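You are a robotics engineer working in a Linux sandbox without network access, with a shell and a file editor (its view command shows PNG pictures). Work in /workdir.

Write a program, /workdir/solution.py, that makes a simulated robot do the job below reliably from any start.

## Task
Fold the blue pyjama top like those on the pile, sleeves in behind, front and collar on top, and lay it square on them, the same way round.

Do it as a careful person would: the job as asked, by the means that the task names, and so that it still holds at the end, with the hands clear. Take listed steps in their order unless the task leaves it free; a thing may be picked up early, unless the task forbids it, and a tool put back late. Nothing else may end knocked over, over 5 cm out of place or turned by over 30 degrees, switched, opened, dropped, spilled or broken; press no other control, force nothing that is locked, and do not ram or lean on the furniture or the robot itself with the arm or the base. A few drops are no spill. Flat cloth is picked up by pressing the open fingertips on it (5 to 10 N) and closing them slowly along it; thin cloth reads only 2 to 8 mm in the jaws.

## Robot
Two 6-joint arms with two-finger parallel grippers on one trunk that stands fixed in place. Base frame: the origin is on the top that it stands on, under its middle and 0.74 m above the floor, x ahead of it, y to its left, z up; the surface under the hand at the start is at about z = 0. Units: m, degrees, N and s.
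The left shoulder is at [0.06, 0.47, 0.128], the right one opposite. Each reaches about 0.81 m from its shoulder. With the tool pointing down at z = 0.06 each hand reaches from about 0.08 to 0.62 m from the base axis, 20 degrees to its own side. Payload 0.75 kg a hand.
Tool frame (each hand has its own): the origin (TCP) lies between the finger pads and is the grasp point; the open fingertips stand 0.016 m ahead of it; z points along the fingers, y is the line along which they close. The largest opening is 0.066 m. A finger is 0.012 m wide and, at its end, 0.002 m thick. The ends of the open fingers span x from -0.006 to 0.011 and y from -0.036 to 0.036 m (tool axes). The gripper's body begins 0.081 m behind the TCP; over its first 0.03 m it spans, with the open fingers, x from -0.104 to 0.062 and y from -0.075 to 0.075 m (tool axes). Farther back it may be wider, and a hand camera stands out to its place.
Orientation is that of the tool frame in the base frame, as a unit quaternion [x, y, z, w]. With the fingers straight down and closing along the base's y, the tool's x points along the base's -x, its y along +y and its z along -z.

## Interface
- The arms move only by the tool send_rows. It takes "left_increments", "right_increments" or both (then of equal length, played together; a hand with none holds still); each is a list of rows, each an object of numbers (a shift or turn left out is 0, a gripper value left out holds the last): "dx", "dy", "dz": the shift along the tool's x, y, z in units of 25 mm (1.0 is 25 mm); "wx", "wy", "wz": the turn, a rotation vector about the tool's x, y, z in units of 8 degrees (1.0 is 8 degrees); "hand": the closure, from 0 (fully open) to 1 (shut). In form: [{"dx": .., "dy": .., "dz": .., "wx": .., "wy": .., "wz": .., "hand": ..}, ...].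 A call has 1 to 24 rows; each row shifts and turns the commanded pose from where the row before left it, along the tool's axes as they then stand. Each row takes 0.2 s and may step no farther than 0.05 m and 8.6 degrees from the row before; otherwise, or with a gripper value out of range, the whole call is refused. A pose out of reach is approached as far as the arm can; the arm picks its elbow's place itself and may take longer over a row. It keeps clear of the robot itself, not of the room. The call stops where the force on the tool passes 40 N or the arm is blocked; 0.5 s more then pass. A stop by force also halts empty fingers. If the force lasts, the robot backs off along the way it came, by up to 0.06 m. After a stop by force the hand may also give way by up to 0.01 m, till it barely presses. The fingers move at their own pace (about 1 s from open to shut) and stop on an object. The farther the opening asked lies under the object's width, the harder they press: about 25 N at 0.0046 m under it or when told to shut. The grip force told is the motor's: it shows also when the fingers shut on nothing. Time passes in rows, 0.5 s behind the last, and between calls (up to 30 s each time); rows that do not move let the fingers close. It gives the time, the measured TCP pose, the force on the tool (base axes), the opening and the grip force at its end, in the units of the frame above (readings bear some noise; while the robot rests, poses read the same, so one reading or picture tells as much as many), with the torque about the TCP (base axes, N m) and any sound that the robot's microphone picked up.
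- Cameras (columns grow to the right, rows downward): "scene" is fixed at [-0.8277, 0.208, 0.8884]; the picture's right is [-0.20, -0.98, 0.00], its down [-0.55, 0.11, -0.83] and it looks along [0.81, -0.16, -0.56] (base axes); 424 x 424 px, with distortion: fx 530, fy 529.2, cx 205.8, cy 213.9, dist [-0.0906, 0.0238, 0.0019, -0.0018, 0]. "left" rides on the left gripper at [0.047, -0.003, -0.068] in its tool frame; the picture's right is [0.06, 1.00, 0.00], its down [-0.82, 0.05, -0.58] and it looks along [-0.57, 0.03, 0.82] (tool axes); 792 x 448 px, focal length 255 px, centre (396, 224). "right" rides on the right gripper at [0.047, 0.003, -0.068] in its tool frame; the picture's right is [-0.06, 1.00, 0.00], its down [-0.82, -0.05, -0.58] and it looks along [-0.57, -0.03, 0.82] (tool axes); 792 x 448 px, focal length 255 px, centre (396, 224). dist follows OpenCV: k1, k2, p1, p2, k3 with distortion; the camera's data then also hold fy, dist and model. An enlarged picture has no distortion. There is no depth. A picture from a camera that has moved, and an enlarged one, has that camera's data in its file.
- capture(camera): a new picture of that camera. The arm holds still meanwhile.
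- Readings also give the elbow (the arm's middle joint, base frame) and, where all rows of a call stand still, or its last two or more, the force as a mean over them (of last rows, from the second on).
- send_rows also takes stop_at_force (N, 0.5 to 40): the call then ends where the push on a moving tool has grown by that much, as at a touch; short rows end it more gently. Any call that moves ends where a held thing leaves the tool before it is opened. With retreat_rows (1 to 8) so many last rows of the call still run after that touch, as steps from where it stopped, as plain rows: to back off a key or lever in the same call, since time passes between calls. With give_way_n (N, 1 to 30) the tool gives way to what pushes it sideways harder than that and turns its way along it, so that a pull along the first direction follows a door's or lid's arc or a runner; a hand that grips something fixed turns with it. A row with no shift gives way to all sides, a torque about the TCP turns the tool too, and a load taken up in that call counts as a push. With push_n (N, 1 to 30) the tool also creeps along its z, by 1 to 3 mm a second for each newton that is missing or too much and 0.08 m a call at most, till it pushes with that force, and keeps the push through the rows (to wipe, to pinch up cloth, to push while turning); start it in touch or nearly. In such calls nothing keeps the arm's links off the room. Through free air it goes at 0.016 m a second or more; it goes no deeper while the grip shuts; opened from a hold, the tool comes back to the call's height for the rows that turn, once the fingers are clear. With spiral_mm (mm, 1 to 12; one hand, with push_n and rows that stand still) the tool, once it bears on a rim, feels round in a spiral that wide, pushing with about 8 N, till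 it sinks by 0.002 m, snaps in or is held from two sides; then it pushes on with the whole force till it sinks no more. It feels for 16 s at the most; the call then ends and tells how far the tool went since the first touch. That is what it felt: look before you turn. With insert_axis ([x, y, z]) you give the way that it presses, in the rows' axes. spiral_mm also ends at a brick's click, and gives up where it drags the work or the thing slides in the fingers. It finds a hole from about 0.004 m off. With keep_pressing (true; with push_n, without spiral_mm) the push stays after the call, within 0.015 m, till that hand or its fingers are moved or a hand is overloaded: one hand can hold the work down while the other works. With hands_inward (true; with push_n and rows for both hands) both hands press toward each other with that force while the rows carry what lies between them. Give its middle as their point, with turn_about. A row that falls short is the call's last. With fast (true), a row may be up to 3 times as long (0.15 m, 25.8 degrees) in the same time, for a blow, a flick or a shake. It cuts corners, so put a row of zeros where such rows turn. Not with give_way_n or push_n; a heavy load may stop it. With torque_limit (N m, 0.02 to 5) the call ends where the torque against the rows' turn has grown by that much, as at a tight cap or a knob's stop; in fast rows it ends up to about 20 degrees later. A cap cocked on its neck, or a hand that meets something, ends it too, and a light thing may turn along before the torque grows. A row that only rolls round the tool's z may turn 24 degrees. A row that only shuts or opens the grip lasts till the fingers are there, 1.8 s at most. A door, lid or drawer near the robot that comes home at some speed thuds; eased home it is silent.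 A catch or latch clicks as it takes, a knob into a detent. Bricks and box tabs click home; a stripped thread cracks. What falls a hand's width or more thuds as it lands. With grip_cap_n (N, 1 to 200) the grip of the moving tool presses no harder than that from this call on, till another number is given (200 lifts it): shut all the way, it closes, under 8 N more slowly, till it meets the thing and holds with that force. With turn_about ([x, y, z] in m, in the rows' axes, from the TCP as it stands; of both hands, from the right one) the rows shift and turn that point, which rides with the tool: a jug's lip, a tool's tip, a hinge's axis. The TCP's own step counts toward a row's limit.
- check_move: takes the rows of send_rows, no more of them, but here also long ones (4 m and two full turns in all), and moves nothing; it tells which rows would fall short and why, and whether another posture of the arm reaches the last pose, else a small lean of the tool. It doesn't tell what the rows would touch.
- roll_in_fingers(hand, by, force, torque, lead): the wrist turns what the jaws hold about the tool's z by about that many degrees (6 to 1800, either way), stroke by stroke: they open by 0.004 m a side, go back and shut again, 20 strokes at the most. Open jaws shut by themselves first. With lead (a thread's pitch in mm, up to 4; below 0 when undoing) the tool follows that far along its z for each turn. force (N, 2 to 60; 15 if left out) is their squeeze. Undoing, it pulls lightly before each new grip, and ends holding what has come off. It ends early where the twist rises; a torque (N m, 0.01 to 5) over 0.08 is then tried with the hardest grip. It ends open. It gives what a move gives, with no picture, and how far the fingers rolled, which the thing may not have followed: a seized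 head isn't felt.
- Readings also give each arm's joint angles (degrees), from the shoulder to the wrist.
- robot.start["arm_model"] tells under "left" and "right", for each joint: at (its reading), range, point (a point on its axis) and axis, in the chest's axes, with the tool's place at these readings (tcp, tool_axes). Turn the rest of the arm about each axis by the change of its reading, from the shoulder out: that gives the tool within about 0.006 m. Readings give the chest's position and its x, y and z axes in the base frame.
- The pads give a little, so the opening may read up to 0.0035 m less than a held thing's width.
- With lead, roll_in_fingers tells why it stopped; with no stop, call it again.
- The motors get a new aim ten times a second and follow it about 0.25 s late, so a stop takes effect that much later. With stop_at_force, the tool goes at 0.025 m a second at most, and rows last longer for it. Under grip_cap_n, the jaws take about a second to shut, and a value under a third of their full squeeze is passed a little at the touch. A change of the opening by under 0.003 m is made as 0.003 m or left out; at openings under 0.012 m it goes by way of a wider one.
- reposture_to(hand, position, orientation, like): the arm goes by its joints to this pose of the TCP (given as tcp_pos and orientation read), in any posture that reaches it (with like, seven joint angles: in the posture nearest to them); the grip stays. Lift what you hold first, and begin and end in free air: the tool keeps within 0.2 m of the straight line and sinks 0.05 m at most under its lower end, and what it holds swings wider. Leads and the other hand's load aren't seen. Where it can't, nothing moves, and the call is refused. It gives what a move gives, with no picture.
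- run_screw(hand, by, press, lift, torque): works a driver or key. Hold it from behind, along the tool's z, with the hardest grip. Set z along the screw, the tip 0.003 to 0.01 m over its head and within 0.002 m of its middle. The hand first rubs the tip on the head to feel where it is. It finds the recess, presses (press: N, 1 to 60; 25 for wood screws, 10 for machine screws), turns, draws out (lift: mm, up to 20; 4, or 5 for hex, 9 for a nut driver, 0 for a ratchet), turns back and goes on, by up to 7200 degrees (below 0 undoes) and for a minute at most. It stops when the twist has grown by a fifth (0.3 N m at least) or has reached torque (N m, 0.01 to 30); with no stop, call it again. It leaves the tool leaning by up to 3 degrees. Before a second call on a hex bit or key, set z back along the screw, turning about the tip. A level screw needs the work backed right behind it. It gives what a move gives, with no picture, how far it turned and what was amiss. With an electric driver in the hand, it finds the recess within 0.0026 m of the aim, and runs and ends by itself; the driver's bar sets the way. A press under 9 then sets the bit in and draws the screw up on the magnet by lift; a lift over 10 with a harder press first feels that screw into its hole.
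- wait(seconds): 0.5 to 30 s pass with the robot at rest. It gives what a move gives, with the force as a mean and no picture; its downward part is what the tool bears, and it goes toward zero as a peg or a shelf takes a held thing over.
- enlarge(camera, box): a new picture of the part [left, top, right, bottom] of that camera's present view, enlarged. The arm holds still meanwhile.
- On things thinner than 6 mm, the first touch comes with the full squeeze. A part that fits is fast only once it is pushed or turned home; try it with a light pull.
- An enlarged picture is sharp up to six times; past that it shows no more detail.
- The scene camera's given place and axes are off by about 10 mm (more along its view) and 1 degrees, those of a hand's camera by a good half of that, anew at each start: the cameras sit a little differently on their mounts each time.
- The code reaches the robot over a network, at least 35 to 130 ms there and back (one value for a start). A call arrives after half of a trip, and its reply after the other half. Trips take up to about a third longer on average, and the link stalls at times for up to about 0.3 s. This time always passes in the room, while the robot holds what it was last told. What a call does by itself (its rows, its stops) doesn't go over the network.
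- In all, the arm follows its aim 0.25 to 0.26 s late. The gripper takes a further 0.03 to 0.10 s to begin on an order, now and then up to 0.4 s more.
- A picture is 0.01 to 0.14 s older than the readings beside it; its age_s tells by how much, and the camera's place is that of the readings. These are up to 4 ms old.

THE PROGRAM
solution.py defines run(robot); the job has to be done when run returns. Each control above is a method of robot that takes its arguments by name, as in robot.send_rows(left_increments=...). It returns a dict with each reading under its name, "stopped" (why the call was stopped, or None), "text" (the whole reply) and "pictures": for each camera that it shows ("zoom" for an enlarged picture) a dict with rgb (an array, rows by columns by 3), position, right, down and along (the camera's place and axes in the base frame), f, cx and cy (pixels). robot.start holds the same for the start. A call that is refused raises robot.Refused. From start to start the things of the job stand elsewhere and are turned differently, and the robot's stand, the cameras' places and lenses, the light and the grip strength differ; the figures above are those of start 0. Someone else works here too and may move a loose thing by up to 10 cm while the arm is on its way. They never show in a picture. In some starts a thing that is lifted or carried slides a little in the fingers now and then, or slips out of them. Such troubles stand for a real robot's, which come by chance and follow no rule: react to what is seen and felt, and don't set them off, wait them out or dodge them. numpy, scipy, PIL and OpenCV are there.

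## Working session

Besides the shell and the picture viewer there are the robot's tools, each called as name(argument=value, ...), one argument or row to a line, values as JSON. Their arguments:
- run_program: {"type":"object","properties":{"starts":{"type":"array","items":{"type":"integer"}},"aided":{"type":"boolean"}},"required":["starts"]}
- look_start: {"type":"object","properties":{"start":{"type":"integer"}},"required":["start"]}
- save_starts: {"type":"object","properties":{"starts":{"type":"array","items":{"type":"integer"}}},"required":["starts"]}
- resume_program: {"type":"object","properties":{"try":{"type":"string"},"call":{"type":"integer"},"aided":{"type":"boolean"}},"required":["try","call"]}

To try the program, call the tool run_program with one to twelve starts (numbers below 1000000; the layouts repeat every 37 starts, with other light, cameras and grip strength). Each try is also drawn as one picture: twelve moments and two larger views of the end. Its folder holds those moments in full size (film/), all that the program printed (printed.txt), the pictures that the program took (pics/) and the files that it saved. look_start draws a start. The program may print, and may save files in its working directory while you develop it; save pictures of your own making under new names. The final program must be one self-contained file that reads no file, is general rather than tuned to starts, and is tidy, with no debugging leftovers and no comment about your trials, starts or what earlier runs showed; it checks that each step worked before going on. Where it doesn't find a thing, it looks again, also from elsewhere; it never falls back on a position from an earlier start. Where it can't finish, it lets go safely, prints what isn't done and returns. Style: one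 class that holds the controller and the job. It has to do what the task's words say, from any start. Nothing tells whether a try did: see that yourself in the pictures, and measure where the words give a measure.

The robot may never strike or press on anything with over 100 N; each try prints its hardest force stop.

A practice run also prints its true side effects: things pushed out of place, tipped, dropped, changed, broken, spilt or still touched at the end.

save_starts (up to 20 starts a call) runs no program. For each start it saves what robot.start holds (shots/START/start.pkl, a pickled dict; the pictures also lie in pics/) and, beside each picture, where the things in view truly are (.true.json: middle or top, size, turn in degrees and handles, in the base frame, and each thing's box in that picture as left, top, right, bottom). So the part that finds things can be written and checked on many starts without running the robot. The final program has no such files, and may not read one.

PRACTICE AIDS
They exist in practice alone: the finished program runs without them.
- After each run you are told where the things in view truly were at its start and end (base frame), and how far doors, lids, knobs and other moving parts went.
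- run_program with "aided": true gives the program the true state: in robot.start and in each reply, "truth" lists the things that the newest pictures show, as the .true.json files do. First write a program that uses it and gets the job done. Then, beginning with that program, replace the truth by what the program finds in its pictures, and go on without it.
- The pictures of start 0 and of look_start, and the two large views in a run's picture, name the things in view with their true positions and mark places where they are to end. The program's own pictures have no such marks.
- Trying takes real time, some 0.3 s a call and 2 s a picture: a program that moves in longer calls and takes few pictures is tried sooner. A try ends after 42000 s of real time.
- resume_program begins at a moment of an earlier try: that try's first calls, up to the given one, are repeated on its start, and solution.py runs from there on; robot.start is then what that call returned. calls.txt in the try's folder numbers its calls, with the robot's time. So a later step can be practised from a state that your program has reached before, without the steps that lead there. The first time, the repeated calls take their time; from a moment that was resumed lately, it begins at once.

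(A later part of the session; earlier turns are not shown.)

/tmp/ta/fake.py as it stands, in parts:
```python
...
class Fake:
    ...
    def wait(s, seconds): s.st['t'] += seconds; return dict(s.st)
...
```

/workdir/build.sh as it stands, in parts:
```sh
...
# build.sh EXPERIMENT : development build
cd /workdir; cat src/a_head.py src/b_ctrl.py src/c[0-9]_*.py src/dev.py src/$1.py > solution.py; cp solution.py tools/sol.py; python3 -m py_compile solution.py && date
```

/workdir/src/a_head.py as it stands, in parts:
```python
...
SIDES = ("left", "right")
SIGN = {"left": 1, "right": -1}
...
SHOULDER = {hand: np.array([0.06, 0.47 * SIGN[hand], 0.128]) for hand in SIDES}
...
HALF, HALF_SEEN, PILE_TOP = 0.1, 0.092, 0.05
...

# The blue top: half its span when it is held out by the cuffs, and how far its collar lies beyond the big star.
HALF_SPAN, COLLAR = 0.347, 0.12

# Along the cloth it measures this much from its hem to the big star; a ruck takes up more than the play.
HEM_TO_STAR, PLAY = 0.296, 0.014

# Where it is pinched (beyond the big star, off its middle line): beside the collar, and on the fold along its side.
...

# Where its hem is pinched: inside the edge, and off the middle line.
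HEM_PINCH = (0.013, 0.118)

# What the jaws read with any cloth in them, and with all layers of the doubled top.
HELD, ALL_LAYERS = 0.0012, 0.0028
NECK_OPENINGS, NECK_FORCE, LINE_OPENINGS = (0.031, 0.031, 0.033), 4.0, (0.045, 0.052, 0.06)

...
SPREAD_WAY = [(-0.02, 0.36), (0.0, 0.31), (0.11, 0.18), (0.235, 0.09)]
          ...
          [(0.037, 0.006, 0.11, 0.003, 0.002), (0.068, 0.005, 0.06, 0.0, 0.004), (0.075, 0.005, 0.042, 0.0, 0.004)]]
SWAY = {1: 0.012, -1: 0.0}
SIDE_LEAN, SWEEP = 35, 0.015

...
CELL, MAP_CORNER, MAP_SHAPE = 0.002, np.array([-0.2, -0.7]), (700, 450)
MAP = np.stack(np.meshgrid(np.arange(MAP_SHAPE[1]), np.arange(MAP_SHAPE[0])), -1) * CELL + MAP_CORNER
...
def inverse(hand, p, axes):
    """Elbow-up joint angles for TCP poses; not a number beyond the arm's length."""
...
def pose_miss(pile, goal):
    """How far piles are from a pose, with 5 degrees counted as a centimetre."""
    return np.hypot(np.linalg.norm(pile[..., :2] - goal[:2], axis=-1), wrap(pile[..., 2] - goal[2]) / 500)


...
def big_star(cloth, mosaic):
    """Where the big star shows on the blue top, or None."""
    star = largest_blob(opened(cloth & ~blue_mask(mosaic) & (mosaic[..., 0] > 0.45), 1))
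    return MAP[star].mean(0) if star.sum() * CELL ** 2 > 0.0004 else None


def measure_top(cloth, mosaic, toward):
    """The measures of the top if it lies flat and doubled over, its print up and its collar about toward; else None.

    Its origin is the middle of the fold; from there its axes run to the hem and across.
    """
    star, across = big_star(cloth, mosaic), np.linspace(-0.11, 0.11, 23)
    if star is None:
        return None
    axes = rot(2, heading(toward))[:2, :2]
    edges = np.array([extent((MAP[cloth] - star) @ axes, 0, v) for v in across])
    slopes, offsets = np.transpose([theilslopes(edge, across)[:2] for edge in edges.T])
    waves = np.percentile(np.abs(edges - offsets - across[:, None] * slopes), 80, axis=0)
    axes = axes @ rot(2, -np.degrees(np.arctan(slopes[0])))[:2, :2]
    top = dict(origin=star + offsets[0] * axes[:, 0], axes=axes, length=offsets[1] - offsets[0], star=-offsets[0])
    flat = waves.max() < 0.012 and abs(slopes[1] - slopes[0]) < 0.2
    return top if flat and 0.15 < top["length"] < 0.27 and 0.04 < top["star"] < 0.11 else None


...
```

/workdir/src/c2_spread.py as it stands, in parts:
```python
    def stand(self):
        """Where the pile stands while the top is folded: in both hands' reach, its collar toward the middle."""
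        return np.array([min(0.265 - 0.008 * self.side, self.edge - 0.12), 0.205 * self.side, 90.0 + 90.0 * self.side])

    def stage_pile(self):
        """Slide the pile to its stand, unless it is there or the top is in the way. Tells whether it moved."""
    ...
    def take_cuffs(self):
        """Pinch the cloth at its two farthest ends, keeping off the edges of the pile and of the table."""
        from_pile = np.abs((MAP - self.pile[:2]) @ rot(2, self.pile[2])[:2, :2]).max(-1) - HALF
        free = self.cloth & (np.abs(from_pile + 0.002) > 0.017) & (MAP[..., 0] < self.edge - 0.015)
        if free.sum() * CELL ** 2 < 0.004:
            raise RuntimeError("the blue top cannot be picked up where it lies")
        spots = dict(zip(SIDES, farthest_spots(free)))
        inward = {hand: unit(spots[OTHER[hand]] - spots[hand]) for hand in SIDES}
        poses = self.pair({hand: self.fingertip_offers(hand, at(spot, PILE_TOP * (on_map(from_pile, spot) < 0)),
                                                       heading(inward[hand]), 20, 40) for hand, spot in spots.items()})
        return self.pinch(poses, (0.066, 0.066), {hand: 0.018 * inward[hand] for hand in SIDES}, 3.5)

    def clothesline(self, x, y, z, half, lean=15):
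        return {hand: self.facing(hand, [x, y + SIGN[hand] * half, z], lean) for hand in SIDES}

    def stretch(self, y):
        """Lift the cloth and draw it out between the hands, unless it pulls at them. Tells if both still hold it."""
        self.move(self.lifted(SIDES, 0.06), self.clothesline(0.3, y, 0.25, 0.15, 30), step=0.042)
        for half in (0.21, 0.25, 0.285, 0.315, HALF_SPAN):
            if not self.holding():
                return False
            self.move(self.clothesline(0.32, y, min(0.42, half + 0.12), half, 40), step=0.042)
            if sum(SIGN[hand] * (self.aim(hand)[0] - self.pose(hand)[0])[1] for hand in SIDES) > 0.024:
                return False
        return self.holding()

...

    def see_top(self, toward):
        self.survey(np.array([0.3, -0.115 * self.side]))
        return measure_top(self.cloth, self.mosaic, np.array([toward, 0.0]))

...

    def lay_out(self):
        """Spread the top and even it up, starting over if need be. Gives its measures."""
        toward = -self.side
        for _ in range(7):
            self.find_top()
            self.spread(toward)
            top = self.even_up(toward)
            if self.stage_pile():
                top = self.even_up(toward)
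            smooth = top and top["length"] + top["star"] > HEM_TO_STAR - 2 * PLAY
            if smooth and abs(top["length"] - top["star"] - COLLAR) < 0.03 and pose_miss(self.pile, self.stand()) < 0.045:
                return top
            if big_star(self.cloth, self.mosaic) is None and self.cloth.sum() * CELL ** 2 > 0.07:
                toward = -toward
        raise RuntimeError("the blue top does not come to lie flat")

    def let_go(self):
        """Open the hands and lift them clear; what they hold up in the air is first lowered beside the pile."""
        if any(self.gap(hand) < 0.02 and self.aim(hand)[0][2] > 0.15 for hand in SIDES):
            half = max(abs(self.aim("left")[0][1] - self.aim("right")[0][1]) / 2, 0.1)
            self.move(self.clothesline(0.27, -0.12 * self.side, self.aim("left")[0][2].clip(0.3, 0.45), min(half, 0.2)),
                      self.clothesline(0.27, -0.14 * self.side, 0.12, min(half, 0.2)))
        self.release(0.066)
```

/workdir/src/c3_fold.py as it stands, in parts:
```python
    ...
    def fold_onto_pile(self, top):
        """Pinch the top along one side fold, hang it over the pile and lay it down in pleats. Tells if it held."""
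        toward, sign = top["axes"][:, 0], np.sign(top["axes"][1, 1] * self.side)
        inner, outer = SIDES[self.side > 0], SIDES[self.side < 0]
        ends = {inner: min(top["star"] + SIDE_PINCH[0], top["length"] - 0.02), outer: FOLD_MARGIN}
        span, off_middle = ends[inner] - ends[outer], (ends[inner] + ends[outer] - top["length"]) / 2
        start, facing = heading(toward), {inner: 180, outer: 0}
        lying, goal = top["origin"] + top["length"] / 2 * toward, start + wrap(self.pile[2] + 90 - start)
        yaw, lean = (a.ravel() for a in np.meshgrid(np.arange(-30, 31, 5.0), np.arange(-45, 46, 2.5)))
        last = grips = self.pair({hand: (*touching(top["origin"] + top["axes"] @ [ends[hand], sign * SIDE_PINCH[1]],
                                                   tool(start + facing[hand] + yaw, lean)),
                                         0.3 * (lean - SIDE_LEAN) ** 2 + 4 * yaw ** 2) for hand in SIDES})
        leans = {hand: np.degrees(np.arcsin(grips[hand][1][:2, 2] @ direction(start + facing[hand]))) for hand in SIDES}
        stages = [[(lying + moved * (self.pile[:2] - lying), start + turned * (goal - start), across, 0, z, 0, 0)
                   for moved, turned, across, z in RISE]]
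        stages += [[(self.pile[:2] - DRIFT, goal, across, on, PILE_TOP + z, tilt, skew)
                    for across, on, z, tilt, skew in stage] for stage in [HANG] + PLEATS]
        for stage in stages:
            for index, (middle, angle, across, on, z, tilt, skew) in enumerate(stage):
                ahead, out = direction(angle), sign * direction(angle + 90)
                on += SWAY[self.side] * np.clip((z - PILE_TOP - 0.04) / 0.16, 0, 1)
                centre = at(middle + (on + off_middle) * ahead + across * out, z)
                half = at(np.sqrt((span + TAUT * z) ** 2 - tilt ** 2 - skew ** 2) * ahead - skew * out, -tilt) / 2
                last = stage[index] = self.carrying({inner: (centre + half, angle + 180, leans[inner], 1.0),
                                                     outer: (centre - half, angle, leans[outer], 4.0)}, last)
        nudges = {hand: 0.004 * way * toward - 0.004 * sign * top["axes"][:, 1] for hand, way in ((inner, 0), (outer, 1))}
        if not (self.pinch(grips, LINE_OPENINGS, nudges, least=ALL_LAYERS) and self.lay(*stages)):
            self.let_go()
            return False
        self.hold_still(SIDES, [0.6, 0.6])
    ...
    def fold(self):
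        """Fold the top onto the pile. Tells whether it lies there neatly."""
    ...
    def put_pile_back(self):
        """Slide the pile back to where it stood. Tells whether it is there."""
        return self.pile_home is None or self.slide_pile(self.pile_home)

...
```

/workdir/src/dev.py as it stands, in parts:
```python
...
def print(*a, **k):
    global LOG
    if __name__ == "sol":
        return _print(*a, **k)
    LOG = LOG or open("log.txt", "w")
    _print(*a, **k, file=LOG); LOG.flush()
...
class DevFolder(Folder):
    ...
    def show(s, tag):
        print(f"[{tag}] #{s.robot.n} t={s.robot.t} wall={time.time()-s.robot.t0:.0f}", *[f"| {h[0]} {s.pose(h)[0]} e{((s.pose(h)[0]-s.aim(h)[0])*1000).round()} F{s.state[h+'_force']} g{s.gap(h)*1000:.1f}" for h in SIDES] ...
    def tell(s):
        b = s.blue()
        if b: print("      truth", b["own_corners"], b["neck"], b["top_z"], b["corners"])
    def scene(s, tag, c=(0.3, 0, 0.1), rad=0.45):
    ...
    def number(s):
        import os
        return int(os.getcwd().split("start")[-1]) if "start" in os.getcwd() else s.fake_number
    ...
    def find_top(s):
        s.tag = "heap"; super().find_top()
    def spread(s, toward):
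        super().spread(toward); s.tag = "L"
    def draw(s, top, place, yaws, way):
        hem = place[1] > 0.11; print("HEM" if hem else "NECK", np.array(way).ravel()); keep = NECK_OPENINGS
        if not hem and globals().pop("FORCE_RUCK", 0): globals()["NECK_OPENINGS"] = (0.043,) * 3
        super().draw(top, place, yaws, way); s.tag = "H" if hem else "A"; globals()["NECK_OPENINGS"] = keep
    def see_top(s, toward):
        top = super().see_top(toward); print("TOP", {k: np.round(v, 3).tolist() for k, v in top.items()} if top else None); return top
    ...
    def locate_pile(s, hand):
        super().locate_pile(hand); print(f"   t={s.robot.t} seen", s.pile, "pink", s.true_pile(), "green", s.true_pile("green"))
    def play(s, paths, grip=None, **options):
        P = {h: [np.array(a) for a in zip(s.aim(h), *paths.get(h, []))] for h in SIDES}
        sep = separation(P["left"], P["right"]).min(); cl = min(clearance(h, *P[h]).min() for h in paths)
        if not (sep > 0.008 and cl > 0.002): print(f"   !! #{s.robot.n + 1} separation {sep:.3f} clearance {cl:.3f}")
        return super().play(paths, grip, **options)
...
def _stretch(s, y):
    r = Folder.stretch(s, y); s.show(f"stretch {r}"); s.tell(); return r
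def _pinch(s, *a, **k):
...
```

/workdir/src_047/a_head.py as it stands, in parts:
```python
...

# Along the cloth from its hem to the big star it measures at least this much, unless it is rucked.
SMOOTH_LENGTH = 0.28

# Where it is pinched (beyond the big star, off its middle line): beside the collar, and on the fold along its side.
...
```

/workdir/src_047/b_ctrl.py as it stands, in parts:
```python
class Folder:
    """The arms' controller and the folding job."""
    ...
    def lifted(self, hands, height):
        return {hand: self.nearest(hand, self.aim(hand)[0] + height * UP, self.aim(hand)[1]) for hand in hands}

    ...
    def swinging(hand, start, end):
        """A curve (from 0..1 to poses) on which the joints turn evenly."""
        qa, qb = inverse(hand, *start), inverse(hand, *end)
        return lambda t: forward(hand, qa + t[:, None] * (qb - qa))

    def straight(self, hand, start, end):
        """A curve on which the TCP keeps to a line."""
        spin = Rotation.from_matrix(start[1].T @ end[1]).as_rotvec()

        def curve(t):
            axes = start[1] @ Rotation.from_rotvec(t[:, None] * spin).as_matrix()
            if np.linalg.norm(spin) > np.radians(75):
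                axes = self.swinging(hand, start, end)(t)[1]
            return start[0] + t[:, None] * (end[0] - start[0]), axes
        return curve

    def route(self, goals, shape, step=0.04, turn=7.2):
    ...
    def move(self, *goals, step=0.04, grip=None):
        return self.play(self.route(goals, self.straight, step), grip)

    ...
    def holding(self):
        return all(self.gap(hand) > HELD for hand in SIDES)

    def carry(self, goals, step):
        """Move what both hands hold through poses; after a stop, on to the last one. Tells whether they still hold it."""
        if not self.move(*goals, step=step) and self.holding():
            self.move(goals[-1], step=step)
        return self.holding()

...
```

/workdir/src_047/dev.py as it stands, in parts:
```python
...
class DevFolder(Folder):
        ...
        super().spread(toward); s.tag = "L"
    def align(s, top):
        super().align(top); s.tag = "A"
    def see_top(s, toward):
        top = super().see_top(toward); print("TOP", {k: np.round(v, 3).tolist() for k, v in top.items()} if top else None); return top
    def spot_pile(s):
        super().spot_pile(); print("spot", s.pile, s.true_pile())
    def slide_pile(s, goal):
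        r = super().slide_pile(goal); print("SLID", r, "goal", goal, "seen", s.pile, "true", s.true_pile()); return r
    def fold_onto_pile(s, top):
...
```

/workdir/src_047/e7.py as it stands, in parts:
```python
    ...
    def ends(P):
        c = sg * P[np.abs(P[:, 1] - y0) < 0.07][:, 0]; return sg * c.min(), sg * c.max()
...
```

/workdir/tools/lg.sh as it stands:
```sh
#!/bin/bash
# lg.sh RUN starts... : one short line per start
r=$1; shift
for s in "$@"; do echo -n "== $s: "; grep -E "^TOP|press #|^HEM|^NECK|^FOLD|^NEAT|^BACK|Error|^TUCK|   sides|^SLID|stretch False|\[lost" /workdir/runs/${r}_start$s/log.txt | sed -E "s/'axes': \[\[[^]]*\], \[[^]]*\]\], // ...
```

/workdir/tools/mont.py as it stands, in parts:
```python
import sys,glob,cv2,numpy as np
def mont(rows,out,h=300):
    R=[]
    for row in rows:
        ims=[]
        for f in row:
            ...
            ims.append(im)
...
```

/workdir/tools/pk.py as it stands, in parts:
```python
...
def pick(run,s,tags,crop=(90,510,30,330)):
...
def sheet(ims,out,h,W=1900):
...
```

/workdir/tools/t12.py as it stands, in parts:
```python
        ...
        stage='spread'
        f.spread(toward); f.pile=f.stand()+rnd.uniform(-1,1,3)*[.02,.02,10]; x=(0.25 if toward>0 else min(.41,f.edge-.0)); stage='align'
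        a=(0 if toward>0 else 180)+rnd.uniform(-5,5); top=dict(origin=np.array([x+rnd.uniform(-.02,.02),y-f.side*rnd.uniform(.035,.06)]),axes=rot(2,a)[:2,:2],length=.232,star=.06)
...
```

```bash
cd /workdir; python3 - <<'E'
a=open('src/a_head.py').read()
a=a.replace('''SWAY = {1: 0.012, -1: 0.0}
''','''SWAY, TILT = {1: 0.012, -1: 0.012}, {1: 0.0, -1: 0.012}
''')
a=a.replace('''# Along the cloth it measures this much from its hem to the big star; a ruck takes up more than the play.
HEM_TO_STAR, PLAY = 0.296, 0.014
''','''# Along the cloth from its hem to the big star it measures at least this much, unless it is rucked.
SMOOTH_LENGTH = 0.28
''')
a=a.replace('''
# Where its hem is pinched: inside the edge, and off the middle line.
HEM_PINCH = (0.013, 0.118)
''','')
a=a.replace('0.15 < top["length"] < 0.27','0.17 < top["length"] < 0.27')
a=a.replace('''# The blue top: half its span when it is held out by the cuffs, and how far its collar lies beyond the big star.
HALF_SPAN, COLLAR = 0.347, 0.12
''','''# Held out by its cuffs, the blue top is taut when its pull has grown by this much; each hand then gives way by this.
TAUT_PULL, EASE = 2.6, 0.012

# How far its collar lies beyond the big star.
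COLLAR = 0.12
''')
a=a.replace("(0.031, 0.031, 0.033)","(0.027, 0.03, 0.033)")
open('src/a_head.py','w').write(a)

b=open('src/b_ctrl.py').read()
b=b.replace('''        """A curve on which the TCP keeps to a line."""''','''        """A curve on which the TCP keeps to a line, unless that leaves the arm's reach."""''')
b=b.replace('''            return start[0] + t[:, None] * (end[0] - start[0]), axes
        return curve
''','''            return start[0] + t[:, None] * (end[0] - start[0]), axes
        return self.swinging(hand, start, end) if np.isnan(inverse(hand, *curve(np.linspace(0, 1, 49)))).any() else curve
''')
open('src/b_ctrl.py','w').write(b)

c=open('src/c3_fold.py').read()
c=c.replace('''                on += SWAY[self.side] * np.clip((z - PILE_TOP - 0.04) / 0.16, 0, 1)
''','''                hanging = np.clip((z - PILE_TOP - 0.04) / 0.16, 0, 1)
                on, tilt = on + hanging * SWAY[self.side], tilt + hanging * TILT[self.side]
''')
c=c.replace('''(ends[inner] + ends[outer] - top["length"]) / 2''','''(ends[inner] + ends[outer] - size) / 2''')
c=c.replace('''        span, off_middle =''','''        size = max(top["length"], top["star"] + 0.11)
        span, off_middle =''')
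c=c.replace('''top["origin"] + top["length"] / 2 * toward''','''top["origin"] + size / 2 * toward''')
open('src/c3_fold.py','w').write(c)

c=open('src_047/c2_spread.py').read()
c=c.replace('''(MAP[..., 0] < self.edge - 0.015)
''','''(MAP[..., 0] < self.edge - 0.015)
        for foot, radius in ((SHOULDER["left"][:2], 0.18), (SHOULDER["right"][:2], 0.18), (0.0, 0.1)):
            free &= np.linalg.norm(MAP - foot, axis=2) > radius
''')
old=c[c.index("    def stretch(self, y):"):c.index("    def see_top(self, toward):")]
new='''    def pull(self):
        """How hard the cloth and the joints' friction draw the hands together."""
        self.state = self.robot.wait(seconds=0.5)
        return -sum(SIGN[hand] * self.state[hand + "_force"][1] for hand in SIDES)

    def stretch(self, y):
        """Lift the cloth and draw it out between the hands till it is just taut. Gives half their distance."""
        self.move(self.lifted(SIDES, 0.06), self.clothesline(0.3, y, 0.25, 0.15, 30), step=0.042)
        pulls = []
        for half in np.r_[0.21, 0.245, np.arange(0.275, 0.42, 0.012)]:
            self.move(self.clothesline(0.32, y, min(0.42, half + 0.145), half, 40), step=0.042)
            pulls.append(self.pull())
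            slack = np.median(pulls[2:-1]) if len(pulls) > 3 else 9.0
            if pulls[-1] > slack + TAUT_PULL or not self.holding() or half > globals().get("STOP", 1):
                break
        return half - EASE * (half < globals().get("STOP", 1))

    def spread(self, toward, y):
        """Hang the top by its cuffs and lay it down doubled over about y, its collar toward +x or -x."""
        hem = min(0.16, self.edge - 0.27) if toward < 0 else min(0.48, self.edge - 0.02)
        if self.take_cuffs():
            half = self.stretch(y)
            way = [self.clothesline(max(hem - toward * on, 0.125), y, z, half) for on, z in SPREAD_WAY]
            outer, inner = self.side * y - half + 0.027, min(self.side * y + half, 0.085)
            way.append(self.clothesline(hem - toward * 0.22, self.side * (inner + outer) / 2, 0.09, (inner - outer) / 2))
            if self.holding() and self.carry(way[:1], 0.04):
                self.carry(way[1:], 0.035)
        self.let_go()

'''
c=c.replace(old,new)
old=c[c.index("    def lay_out(self):"):c.index("    def let_go(self):")]
new='''    def even_up(self, toward, leeway):
        """Align the top as it lies after spreading. Gives its measures, or None if it is askew or rucked."""
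        top = self.see_top(toward)
        if not top or top["star"] > 0.078 or -self.side * top["origin"][1] < 0.125 - 4 * leeway:
            return None
        for _ in range(4):
            if not top or top["length"] + top["star"] < SMOOTH_LENGTH - leeway:
                return None
            if top["length"] - top["star"] - COLLAR < 0.018:
                return top
            self.align(top)
            top = self.see_top(toward)
        return None

    def lay_out(self):
        """Spread the top and even it up, starting over if need be. Gives its measures."""
        toward, blanks = -self.side, 0
        for attempt in range(9):
            self.find_top()
            self.spread(toward, -self.side * (0.16 if attempt else 0.115))
            top = self.even_up(toward, 0.002 * attempt)
            if attempt:
                self.locate_pile(SIDES[self.side < 0])
            if self.stage_pile() and top:
                top = self.see_top(toward)
            if top and pose_miss(self.pile, self.stand()) < 0.045:
                return top
            blank = big_star(self.cloth, self.mosaic) is None and self.cloth.sum() * CELL ** 2 > 0.07
            blanks = blank * (blanks + 1)
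            if blanks == 2:
                toward, blanks = -toward, 0
        raise RuntimeError("the blue top does not come to lie flat")

'''
c=c.replace(old,new)
open('src/c2_spread.py','w').write(c)

d=open('src/dev.py').read()
old=d[d.index("    def draw(s, top"):d.index("    def see_top")]
d=d.replace(old,'''    def align(s, top):
        super().align(top); s.tag = "A"
    def pull(s):
        v = super().pull(); s.robot.pulls = (s.robot.__dict__.get("pulls") or []) + [round(v, 1)]; return v
    def even_up(s, toward, leeway):
        if globals().pop("AGAIN", 0): s.see_top(toward); return None
        return super().even_up(toward, leeway)
''')
d=d.replace('''    def spread(s, toward):
        super().spread(toward); s.tag = "L"''','''    def spread(s, toward, y):
        super().spread(toward, y); s.tag = "L"; globals().pop("STOP", 0)''')
d=d.replace('''r = Folder.stretch(s, y); s.show(f"stretch {r}"); s.tell(); return r''','''s.robot.pulls = []; r = Folder.stretch(s, y); print(f"PULLS {r:.3f}", *s.robot.pulls); s.scene("hung", (0.32, y, 0.25), 0.42); return r''')
open('src/dev.py','w').write(d)
t=open('tools/t12.py').read()
import re
t=re.sub(r"f\.draw\(top,\(top\['star'\].*stage='fold'","f.align(top); stage='fold'",t).replace("f.spread(toward);","f.spread(toward,float(os.environ.get('Y',-.115))*f.side);")
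open('tools/t12.py','w').write(t)
E
sed -i 's/\^TOP|/^TOP|^PULLS|/' tools/lg.sh
cat > src/e26.py <<'E'
V = dict(A0=dict(COLLAR=0.105), A1=dict(SWAY={1: 0.024}, TILT={1: 0.008}), A2=dict(SWAY={1: 0.024}, TILT={1: 0.008}, COLLAR=0.105),
         B0={}, B1=dict(SWAY={-1: 0.024}, TILT={-1: 0.02}, COLLAR=0.105))
PLAN = {740 + l: (v, o) for l, v, o in ((2, "A0", dict(STOP=0.34)), (1, "A1", dict(STOP=0.34, AGAIN=1)), (4, "A2", {}), (9, "A0", {}), (5, "A1", dict(STOP=0.34)),
        (33, "A2", dict(STOP=0.34, AGAIN=1)), (15, "A2", {}), (10, "B0", {}), (18, "B1", dict(STOP=0.34, AGAIN=1)), (3, "B0", dict(STOP=0.34, AGAIN=1)), (6, "B1", {}), (16, "B0", dict(STOP=0.34)))}
def experiment(f):
    v, o = PLAN.get(f.number(), ("B0", {})); globals().update(V[v], **o); print(v, o); open("variant.txt", "w").write(v); f.tag = "heap"
    try:
        print("NEAT", f.fold())
    except GiveUp:
        print(traceback.format_exc()); f.let_go()
    print("BACK", f.put_pile_back()); f.finish(False)
E
./build.sh e26; (Y=-.16 timeout 500 python3 tools/t12.py 2 1 4 9 5 33  > /tmp/a.txt 2>&1 &  Y=-.16 timeout 500 python3 tools/t12.py 10 18 3 6 16  0  > /tmp/b.txt 2>&1; wait); cut -c1-300 /tmp/a.txt /tmp/b.txt
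```

```text
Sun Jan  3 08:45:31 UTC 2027
2 1 ok [  0.257   0.223 172.883] t 225 cpu 4 [] []
1 1 ok [  0.27    0.201 180.992] t 226 cpu 4 [] []
4 1 ok [  0.25    0.217 176.064] t 224 cpu 4 [] []
9 1 ok [  0.245   0.195 185.007] t 227 cpu 4 [] []
5 1 ok [  0.268   0.214 180.825] t 225 cpu 4 [] []
33 1 ok [  0.243   0.19  182.47 ] t 227 cpu 4 [] []
10 -1 ok [ 0.273 -0.187 -7.117] t 221 cpu 4 [] []
18 -1 ok [ 0.286 -0.209  0.992] t 224 cpu 4 [] []
3 -1 ok [ 0.266 -0.193 -3.936] t 224 cpu 4 [] []
6 -1 ok [ 0.261 -0.215  5.007] t 225 cpu 4 [] []
16 -1 ok [ 0.291 -0.196  0.825] t 224 cpu 4 [] []
0 -1 ok [ 0.274 -0.22   2.47 ] t 221 cpu 4 [] []
```

run_program(
  starts=[742,741,744,749,745,773,755,750,758,743,746,756],
  aided=true,
)

```text
start 742: the program ran to its end; ended at 686 s after 540 calls; force stops 0; side effects: none; picture: runs/052_start742/film.png
truly, at the start (base frame, m): blue pyjama top middle [0.185, -0.13, 0.028], its own corners (two of the hem, then the upper outer ends) [[0.204, -0.223, 0.004], [0.101, -0.04, 0.002], [0.187, -0.112, 0.001], [0.205, -0.117, 0.001]], the middle of its top edge [0.109, -0.13, 0.002], 15% lying open; folded pink pyjama top middle [0.228, 0.276, 0.039], turned 74.0 degrees; folded green pyjama top middle [0.215, 0.268, 0.013], turned 71.0 degrees
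truly, at the end (base frame, m): blue pyjama top middle [0.253, -0.209, 0.01], its own corners (two of the hem, then the upper outer ends) [[0.381, -0.396, 0.003], [0.408, 0.095, 0.005], [0.165, -0.089, 0.038], [0.242, -0.374, 0.005]], the middle of its top edge [0.127, -0.244, 0.018], 41% lying open; folded pink pyjama top middle [0.241, 0.284, 0.039], turned 79.0 degrees; folded green pyjama top middle [0.236, 0.277, 0.013], turned 78.0 degrees

start 741: the program ran to its end; ended at 734 s after 566 calls; force stops 0; side effects: none; picture: runs/052_start741/film.png
truly, at the start (base frame, m): blue pyjama top middle [0.333, -0.177, 0.028], its own corners (two of the hem, then the upper outer ends) [[0.315, -0.271, 0.004], [0.288, -0.063, 0.002], [0.341, -0.161, 0.001], [0.356, -0.173, 0.001]], the middle of its top edge [0.262, -0.15, 0.002], 16% lying open; folded pink pyjama top middle [0.292, 0.268, 0.039], turned 69.0 degrees; folded green pyjama top middle [0.278, 0.261, 0.013], turned 66.0 degrees
truly, at the end (base frame, m): blue pyjama top middle [0.214, -0.177, 0.013], its own corners (two of the hem, then the upper outer ends) [[0.432, -0.412, 0.009], [0.392, 0.083, 0.006], [0.123, -0.007, 0.004], [0.14, -0.299, 0.021]], the middle of its top edge [0.174, -0.15, 0.021], 40% lying open; folded pink pyjama top middle [0.304, 0.262, 0.039], turned 78.0 degrees; folded green pyjama top middle [0.296, 0.257, 0.013], turned 78.0 degrees
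truly, parts that move: dial turns from 0 (shut) to 355 (open) degrees: 0 at the start, 0 to 0 on the way, 0 at the end

start 744: the program ran to its end; ended at 736 s after 546 calls; force stops 0; side effects: none; picture: runs/052_start744/film.png
truly, at the start (base frame, m): blue pyjama top middle [0.194, -0.155, 0.028], its own corners (two of the hem, then the upper outer ends) [[0.165, -0.246, 0.004], [0.163, -0.036, 0.002], [0.203, -0.14, 0.001], [0.217, -0.154, 0.001]], the middle of its top edge [0.127, -0.119, 0.002], 15% lying open; folded pink pyjama top middle [0.132, 0.214, 0.039], turned 82.0 degrees; folded green pyjama top middle [0.122, 0.203, 0.013], turned 79.0 degrees
truly, at the end (base frame, m): blue pyjama top middle [0.241, -0.219, 0.011], its own corners (two of the hem, then the upper outer ends) [[0.367, -0.436, 0.002], [0.391, 0.129, 0.01], [0.151, -0.08, 0.018], [0.23, -0.374, 0.03]], the middle of its top edge [0.128, -0.25, 0.012], 39% lying open
truly, parts that move: dial turns from 0 (shut) to 355 (open) degrees: 0 at the start, 0 to 0 on the way, 0 at the end

start 749: the program ran to its end; ended at 679 s after 528 calls; force stops 0; side effects: none; picture: runs/052_start749/film.png
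truly, at the start (base frame, m): blue pyjama top middle [0.273, -0.069, 0.028], its own corners (two of the hem, then the upper outer ends) [[0.263, -0.164, 0.004], [0.219, 0.041, 0.002], [0.279, -0.053, 0.001], [0.296, -0.063, 0.001]], the middle of its top edge [0.2, -0.048, 0.002], 16% lying open; folded pink pyjama top middle [0.197, 0.237, 0.039], turned 111.0 degrees; folded green pyjama top middle [0.208, 0.218, 0.013], turned 108.0 degrees
truly, at the end (base frame, m): blue pyjama top middle [0.3, -0.252, 0.009], its own corners (two of the hem, then the upper outer ends) [[0.23, -0.455, 0.004], [0.382, 0.123, 0.01], [0.208, -0.132, 0.019], [0.33, -0.437, 0.01]], the middle of its top edge [0.222, -0.303, 0.007], 50% lying open; folded pink pyjama top middle [0.183, 0.255, 0.039], turned 113.0 degrees
truly, parts that move: dial turns from 0 (shut) to 355 (open) degrees: 0 at the start, 0 to 0 on the way, 0 at the end

start 745: the program ran to its end; ended at 542 s after 431 calls; force stops 0; side effects: none; picture: runs/052_start745/film.png
truly, at the start (base frame, m): blue pyjama top middle [0.138, -0.219, 0.028], its own corners (two of the hem, then the upper outer ends) [[0.1, -0.307, 0.004], [0.118, -0.098, 0.002], [0.148, -0.205, 0.001], [0.161, -0.22, 0.001]], the middle of its top edge [0.074, -0.177, 0.002], 16% lying open; folded pink pyjama top middle [0.195, 0.204, 0.039], turned 72.0 degrees; folded green pyjama top middle [0.182, 0.197, 0.013], turned 69.0 degrees
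truly, at the end (base frame, m): blue pyjama top middle [0.249, -0.206, 0.017], its own corners (two of the hem, then the upper outer ends) [[0.271, -0.325, 0.003], [0.248, 0.042, 0.02], [0.235, -0.099, 0.013], [0.206, -0.394, 0.002]], the middle of its top edge [0.255, -0.262, 0.014], 28% lying open
truly, parts that move: dial turns from 0 (shut) to 355 (open) degrees: 0 at the start, 0 to 0 on the way, 0 at the end

start 773: the program ran to its end; ended at 720 s after 555 calls; force stops 0; side effects: none; picture: runs/052_start773/film.png
truly, at the start (base frame, m): blue pyjama top middle [0.142, -0.128, 0.028], its own corners (two of the hem, then the upper outer ends) [[0.104, -0.216, 0.004], [0.122, -0.007, 0.002], [0.152, -0.114, 0.001], [0.165, -0.129, 0.001]], the middle of its top edge [0.079, -0.086, 0.002], 15% lying open
truly, at the end (base frame, m): blue pyjama top middle [0.283, -0.239, 0.01], its own corners (two of the hem, then the upper outer ends) [[0.198, -0.394, 0.002], [0.313, 0.111, 0.014], [0.239, -0.129, 0.016], [0.324, -0.43, 0.014]], the middle of its top edge [0.219, -0.3, 0.007], 49% lying open

start 755: the program ran to its end; ended at 552 s after 414 calls; force stops 0; side effects: none; picture: runs/052_start755/film.png
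truly, at the start (base frame, m): blue pyjama top middle [0.309, -0.074, 0.028], its own corners (two of the hem, then the upper outer ends) [[0.263, -0.158, 0.004], [0.3, 0.049, 0.002], [0.321, -0.061, 0.001], [0.332, -0.077, 0.001]], the middle of its top edge [0.25, -0.026, 0.002], 15% lying open; folded pink pyjama top middle [0.324, 0.323, 0.039], turned 122.0 degrees; folded green pyjama top middle [0.33, 0.303, 0.013], turned 119.0 degrees
truly, at the end (base frame, m): blue pyjama top middle [0.34, 0.309, 0.067], its own corners (two of the hem, then the upper outer ends) [[0.365, 0.243, 0.056], [0.322, 0.327, 0.066], [0.248, 0.321, 0.053], [0.291, 0.2, 0.053]], the middle of its top edge [0.233, 0.264, 0.053], 24% lying open; folded pink pyjama top middle [0.321, 0.305, 0.039], turned 125.0 degrees; folded green pyjama top middle [0.33, 0.29, 0.013], turned 120.0 degrees
truly, parts that move: dial turns from 0 (shut) to 355 (open) degrees: 0 at the start, 0 to 0 on the way, 0 at the end

start 750: the program ran to its end; ended at 655 s after 517 calls; force stops 1, the hardest at 40 N; side effects: none; picture: runs/052_start750/film.png
truly, at the start (base frame, m): blue pyjama top middle [0.174, 0.05, 0.028], its own corners (two of the hem, then the upper outer ends) [[0.204, 0.141, 0.004], [0.205, -0.069, 0.002], [0.165, 0.035, 0.001], [0.151, 0.049, 0.001]], the middle of its top edge [0.241, 0.014, 0.002], 16% lying open; dial middle [0.548, -0.64, 0.048], turned to 0.0 degrees (shut 0.0, open 355.0); kitchen timer middle [0.548, -0.64, 0.017], turned -105.0 degrees; folded pink pyjama top middle [0.206, -0.266, 0.039], turned -61.0 degrees; folded green pyjama top middle [0.199, -0.246, 0.013], turned -64.0 degrees
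truly, at the end (base frame, m): blue pyjama top middle [0.295, 0.096, 0.01], its own corners (two of the hem, then the upper outer ends) [[0.385, 0.404, 0.006], [0.246, -0.091, 0.019], [0.345, -0.066, 0.005], [0.216, 0.216, 0.004]], the middle of its top edge [0.228, 0.05, 0.005], 48% lying open; dial middle [0.548, -0.64, 0.048], turned to 0.0 degrees (shut 0.0, open 355.0); kitchen timer middle [0.548, -0.64, 0.017], turned -105.0 degrees; folded pink pyjama top middle [0.226, -0.268, 0.039], turned -57.0 degrees
truly, parts that move: dial turns from 0 (shut) to 355 (open) degrees: 0 at the start, 0 to 0 on the way, 0 at the end

start 758: the program ran to its end; ended at 773 s after 610 calls; force stops 0; side effects: none; picture: runs/052_start758/film.png
truly, at the start (base frame, m): blue pyjama top middle [0.151, 0.181, 0.028], its own corners (two of the hem, then the upper outer ends) [[0.16, 0.276, 0.004], [0.206, 0.072, 0.002], [0.145, 0.165, 0.001], [0.128, 0.175, 0.001]], the middle of its top edge [0.224, 0.16, 0.002], 15% lying open; dial middle [0.548, -0.54, 0.048], turned to 0.0 degrees (shut 0.0, open 355.0); kitchen timer middle [0.548, -0.54, 0.017], turned -105.0 degrees; folded pink pyjama top middle [0.138, -0.242, 0.039], turned -75.0 degrees; folded green pyjama top middle [0.129, -0.223, 0.013], turned -78.0 degrees
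truly, at the end (base frame, m): blue pyjama top middle [0.139, -0.229, 0.071], its own corners (two of the hem, then the upper outer ends) [[0.184, -0.178, 0.056], [0.168, -0.268, 0.06], [0.224, -0.263, 0.067], [0.224, -0.133, 0.054]], the middle of its top edge [0.247, -0.226, 0.064], 22% lying open; dial middle [0.548, -0.54, 0.048], turned to 0.0 degrees (shut 0.0, open 355.0); kitchen timer middle [0.548, -0.54, 0.017], turned -105.0 degrees
truly, parts that move: dial turns from 0 (shut) to 355 (open) degrees: 0 at the start, 0 to 0 on the way, 0 at the end

start 743: the program ran to its end; ended at 804 s after 578 calls; force stops 2, the hardest at 50 N; side effects: none; picture: runs/052_start743/film.png
truly, at the start (base frame, m): blue pyjama top middle [0.177, 0.206, 0.028], its own corners (two of the hem, then the upper outer ends) [[0.148, 0.297, 0.004], [0.272, 0.127, 0.002], [0.178, 0.188, 0.001], [0.159, 0.191, 0.001]], the middle of its top edge [0.253, 0.215, 0.002], 15% lying open; dial middle [0.548, -0.54, 0.048], turned to 0.0 degrees (shut 0.0, open 355.0); kitchen timer middle [0.548, -0.54, 0.017], turned -105.0 degrees; folded pink pyjama top middle [0.23, -0.298, 0.039], turned -103.0 degrees; folded green pyjama top middle [0.242, -0.288, 0.013], turned -105.0 degrees
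truly, at the end (base frame, m): blue pyjama top middle [0.38, 0.12, 0.013], its own corners (two of the hem, then the upper outer ends) [[0.251, 0.401, 0.013], [0.249, -0.092, 0.004], [0.441, -0.031, 0.016], [0.44, 0.266, 0.001]], the middle of its top edge [0.491, 0.103, 0.002], 41% lying open; dial middle [0.548, -0.54, 0.048], turned to 0.0 degrees (shut 0.0, open 355.0); kitchen timer middle [0.548, -0.54, 0.017], turned -105.0 degrees; folded pink pyjama top middle [0.23, -0.307, 0.039], turned -102.0 degrees; folded green pyjama top middle [0.237, -0.301, 0.013], turned -103.0 degrees
truly, parts that move: dial turns from 0 (shut) to 355 (open) degrees: 0 at the start, 0 to 0 on the way, 0 at the end

start 746: the program ran to its end; ended at 389 s after 320 calls; force stops 0; side effects: none; picture: runs/052_start746/film.png
truly, at the start (base frame, m): blue pyjama top middle [0.189, 0.23, 0.028], its own corners (two of the hem, then the upper outer ends) [[0.187, 0.326, 0.004], [0.256, 0.128, 0.002], [0.185, 0.214, 0.001], [0.167, 0.222, 0.001]], the middle of its top edge [0.264, 0.218, 0.002], 15% lying open; dial middle [0.548, -0.54, 0.048], turned to 0.0 degrees (shut 0.0, open 355.0); kitchen timer middle [0.548, -0.54, 0.017], turned -105.0 degrees; folded pink pyjama top middle [0.235, -0.254, 0.039], turned -58.0 degrees; folded green pyjama top middle [0.23, -0.235, 0.013], turned -61.0 degrees
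truly, at the end (base frame, m): blue pyjama top middle [0.225, -0.244, 0.069], its own corners (two of the hem, then the upper outer ends) [[0.208, -0.183, 0.055], [0.212, -0.308, 0.053], [0.305, -0.249, 0.068], [0.276, -0.163, 0.053]], the middle of its top edge [0.295, -0.168, 0.061], 20% lying open; dial middle [0.548, -0.54, 0.048], turned to 0.0 degrees (shut 0.0, open 355.0); kitchen timer middle [0.548, -0.54, 0.017], turned -105.0 degrees; folded pink pyjama top middle [0.237, -0.243, 0.039], turned -48.0 degrees
truly, parts that move: dial turns from 0 (shut) to 355 (open) degrees: 0 at the start, 0 to 0 on the way, 0 at the end

start 756: the program ran to its end; ended at 728 s after 549 calls; force stops 0; side effects: none; picture: runs/052_start756/film.png
truly, at the start (base frame, m): blue pyjama top middle [0.157, 0.157, 0.028], its own corners (two of the hem, then the upper outer ends) [[0.205, 0.239, 0.004], [0.162, 0.034, 0.002], [0.145, 0.144, 0.001], [0.134, 0.16, 0.001]], the middle of its top edge [0.215, 0.107, 0.002], 16% lying open; dial middle [0.548, -0.54, 0.048], turned to 0.0 degrees (shut 0.0, open 355.0); kitchen timer middle [0.548, -0.54, 0.017], turned -105.0 degrees; folded pink pyjama top middle [0.234, -0.289, 0.039], turned -92.0 degrees; folded green pyjama top middle [0.24, -0.276, 0.013], turned -95.0 degrees
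truly, at the end (base frame, m): blue pyjama top middle [0.306, 0.141, 0.01], its own corners (two of the hem, then the upper outer ends) [[0.375, 0.458, 0.009], [0.273, -0.095, 0.004], [0.31, -0.034, 0.004], [0.267, 0.285, 0.005]], the middle of its top edge [0.232, 0.116, 0.006], 54% lying open; dial middle [0.548, -0.54, 0.048], turned to 0.0 degrees (shut 0.0, open 355.0); kitchen timer middle [0.548, -0.54, 0.017], turned -105.0 degrees; folded pink pyjama top middle [0.234, -0.299, 0.039], turned -79.0 degrees; folded green pyjama top middle [0.228, -0.287, 0.013], turned -81.0 degrees
truly, parts that move: dial turns from 0 (shut) to 355 (open) degrees: 0 at the start, 0 to 0 on the way, 0 at the end
```

```bash
cd /workdir; for s in 742 741 744 749 745 773 755 750 758 743 746 756; do echo "== $s"; grep -E "^PULLS|^TOP" runs/052_start$s/log.txt | sed -E "s/'axes': \[\[[^]]*\], \[[^]]*\]\], //; s/'(origin|length|star)': //g; s/PULLS //" | tr '\n' ' ' | sed 's/ 0\.\([0-9][0-9][0-9]\) /\n0.\1 /g' | head -5 | cut -c1-170; echo; done
```

```text
== 742
0.275 2.6 1.6 1.3 6.6 TOP {[0.304, -0.169], 0.176, 0.05}
0.275 2.6 2.5 0.8 6.0 TOP None
0.275 1.0 2.2 1.3 7.4 TOP None
0.275 2.2 0.3 1.5 6.8 TOP None
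0.275 3.5 2.5 2.5 7.3 TOP None

== 741
0.275 2.5 3.2 1.4 7.7 TOP {[0.314, -0.165], 0.174, 0.061}
0.275 3.4 1.7 3.6 7.6 TOP None
0.275 3.0 3.4 2.9 8.7 TOP None
0.275 2.5 1.0 2.4 6.7 TOP None
0.275 4.9 0.5 1.8 4.9 TOP None

== 744
0.275 0.3 1.6 3.1 6.6 TOP None
0.275 2.5 1.4 0.9 8.8 TOP None
0.275 1.9 1.4 -0.0 7.0 TOP None
0.275 0.5 1.5 0.6 6.9 TOP None
0.275 -1.2 1.7 2.3 6.9 TOP None

== 749
0.275 1.5 2.1 2.7 6.8 TOP {[0.32, -0.155], 0.182, 0.058}
0.275 2.1 2.6 2.1 7.6 TOP None
0.275 5.1 2.5 1.5 5.1 TOP None
0.275 2.4 3.0 0.6 9.4 TOP None
0.275 1.6 2.7 2.1 7.5 TOP None

== 745
0.275 2.6 2.9 -0.0 5.4 TOP None
0.275 6.9 1.9 2.9 7.2 TOP None
0.275 2.3 -0.0 2.4 6.7 TOP None
0.275 1.5 1.1 2.4 8.8 TOP None
0.275 1.3 1.9 2.7 8.9 TOP None

== 773
0.275 5.4 3.3 0.3 6.1 TOP None
0.275 6.5 -0.6 3.4 6.3 TOP None
0.275 2.7 -0.6 0.6 5.4 TOP None
0.275 2.7 -1.0 2.2 8.7 TOP None
0.275 3.5 1.9 -0.7 7.1 TOP {[0.259, -0.223], 0.174, 0.083}

== 755
0.275 2.8 0.1 2.1 6.1 TOP {[0.324, -0.144], 0.172, 0.061}
0.275 2.2 2.5 2.8 8.6 TOP None
0.275 6.7 1.8 3.1 7.2 TOP None
0.275 5.3 1.2 1.8 9.1 TOP None
0.275 1.4 4.4 2.0 7.8 TOP {[0.36, -0.203], 0.236, 0.059} TOP {[0.317, -0.203], 0.196, 0.098} 

== 750
0.275 3.5 4.4 0.9 6.7 TOP None
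0.275 3.6 0.7 2.8 6.8 TOP None
0.275 2.6 1.8 1.8 10.3 TOP None
0.275 1.3 0.5 2.0 9.1 TOP None
0.275 1.6 0.3 2.6 10.1 TOP None

== 758
0.275 2.4 1.1 2.5 7.2 TOP {[0.328, 0.16], 0.19, 0.061}
0.275 1.2 1.7 2.8 7.7 TOP {[0.311, 0.087], 0.204, 0.043}
0.275 4.9 -0.2 1.1 7.2 TOP None
0.287 1.6 2.3 2.9 4.7 7.1 TOP None
0.275 2.5 -0.5 1.7 7.6 TOP None

== 743
0.275 2.8 1.4 1.6 7.0 TOP None
0.275 1.1 3.1 2.5 7.7 TOP None TOP None
0.275 1.6 0.5 1.8 6.5 TOP None
0.275 2.4 2.0 1.7 7.4 TOP None
0.275 0.9 2.7 2.4 7.6 TOP None

== 746
0.275 2.6 2.1 2.7 10.7 TOP {[0.226, 0.235], 0.23, 0.053} TOP {[0.233, 0.227], 0.226, 0.063} TOP {[0.235, 0.227], 0.228, 0.063} TOP {[0.272, 0.228], 0.198, 0.094} 

== 756
0.287 2.8 3.0 1.5 3.7 6.6 TOP {[0.338, 0.171], 0.182, 0.064}
0.275 3.5 1.3 2.0 7.0 TOP None
0.287 3.6 0.4 2.9 5.2 7.2 TOP None
0.275 2.7 1.7 1.5 6.4 TOP None
0.275 2.6 0.7 2.5 8.1 TOP None
```

```bash
cd /workdir; W=700 tools/lg.sh 052 746 | sed 's/PULLS[^;]*;//g'; ls runs/052_start741/k* runs/052_start756/k* | head -30 | tr '\n' ' '; python3 - <<'E'
import sys; sys.path.insert(0,'/workdir/tools')
from pk import *
ims=pick('052',746,['heap#1','hung','L','A*'])+[None]+pick('052',755,['hung#4','L#4','A*'])+pick('052',741,['hung','L'])+[None]+pick('052',746,['end'])+pick('052',755,['end'])
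sheet(ims,'a',260,2100)
E
```

```text
== 746: SLID True;#158 66 {16.1, 13.8};TOP {[0.226, 0.235], 0.23, 0.053};#185 27 {12.0, 13.8};#190 30 {5.1};TOP {[0.233, 0.227], 0.226, 0.063};#205 27 {4.1, 3.0};TOP {[0.235, 0.227], 0.228, 0.063};#220 27 {3.9, 3.9};TOP {[0.272, 0.228], 0.198, 0.094};#239 45 {6.2, 4.4};FOLD True; sides [(-52, 107, 98), (70, 111, 91), (-78, 94, 83), (78, 94, 88)];TUCK [1. 0.07 0.111 0.091 0.058]; sides [(-60, 107, 98), (68, 101, 90), (-78, 97, 83), (70, 94, 88)];NEAT True;SLID True;BACK True;

runs/052_start741/k083_70.5.pkl runs/052_start741/k173_177.7.pkl runs/052_start741/k200_215.7.pkl runs/052_start741/k208_221.8.pkl runs/052_start741/k235_259.2.pkl runs/052_start741/k246_270.1.pkl runs/052_start741/k272_307.0.pkl runs/052_start741/k283_317.6.pkl runs/052_start741/k313_369.3.pkl runs/052_start741/k345_416.4.pkl runs/052_start741/k371_452.9.pkl runs/052_start741/k382_464.0.pkl runs/052_start741/k410_507.3.pkl runs/052_start741/k421_518.0.pkl runs/052_start741/k447_560.3.pkl runs/052_start741/k458_571.2.pkl runs/052_start741/k484_608.8.pkl runs/052_start741/k495_619.8.pkl runs/052_start741/k521_661.8.pkl runs/052_start756/k071_58.0.pkl runs/052_start756/k161_165.7.pkl runs/052_start756/k190_202.8.pkl runs/052_start756/k198_208.8.pkl runs/052_start756/k228_255.7.pkl runs/052_start756/k239_266.2.pkl runs/052_start756/k267_309.9.pkl runs/052_start756/k285_335.3.pkl runs/052_start756/k311_381.5.pkl runs/052_start756/k322_392.4.pkl runs/052_start756/k348_429.5.pkl 
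```

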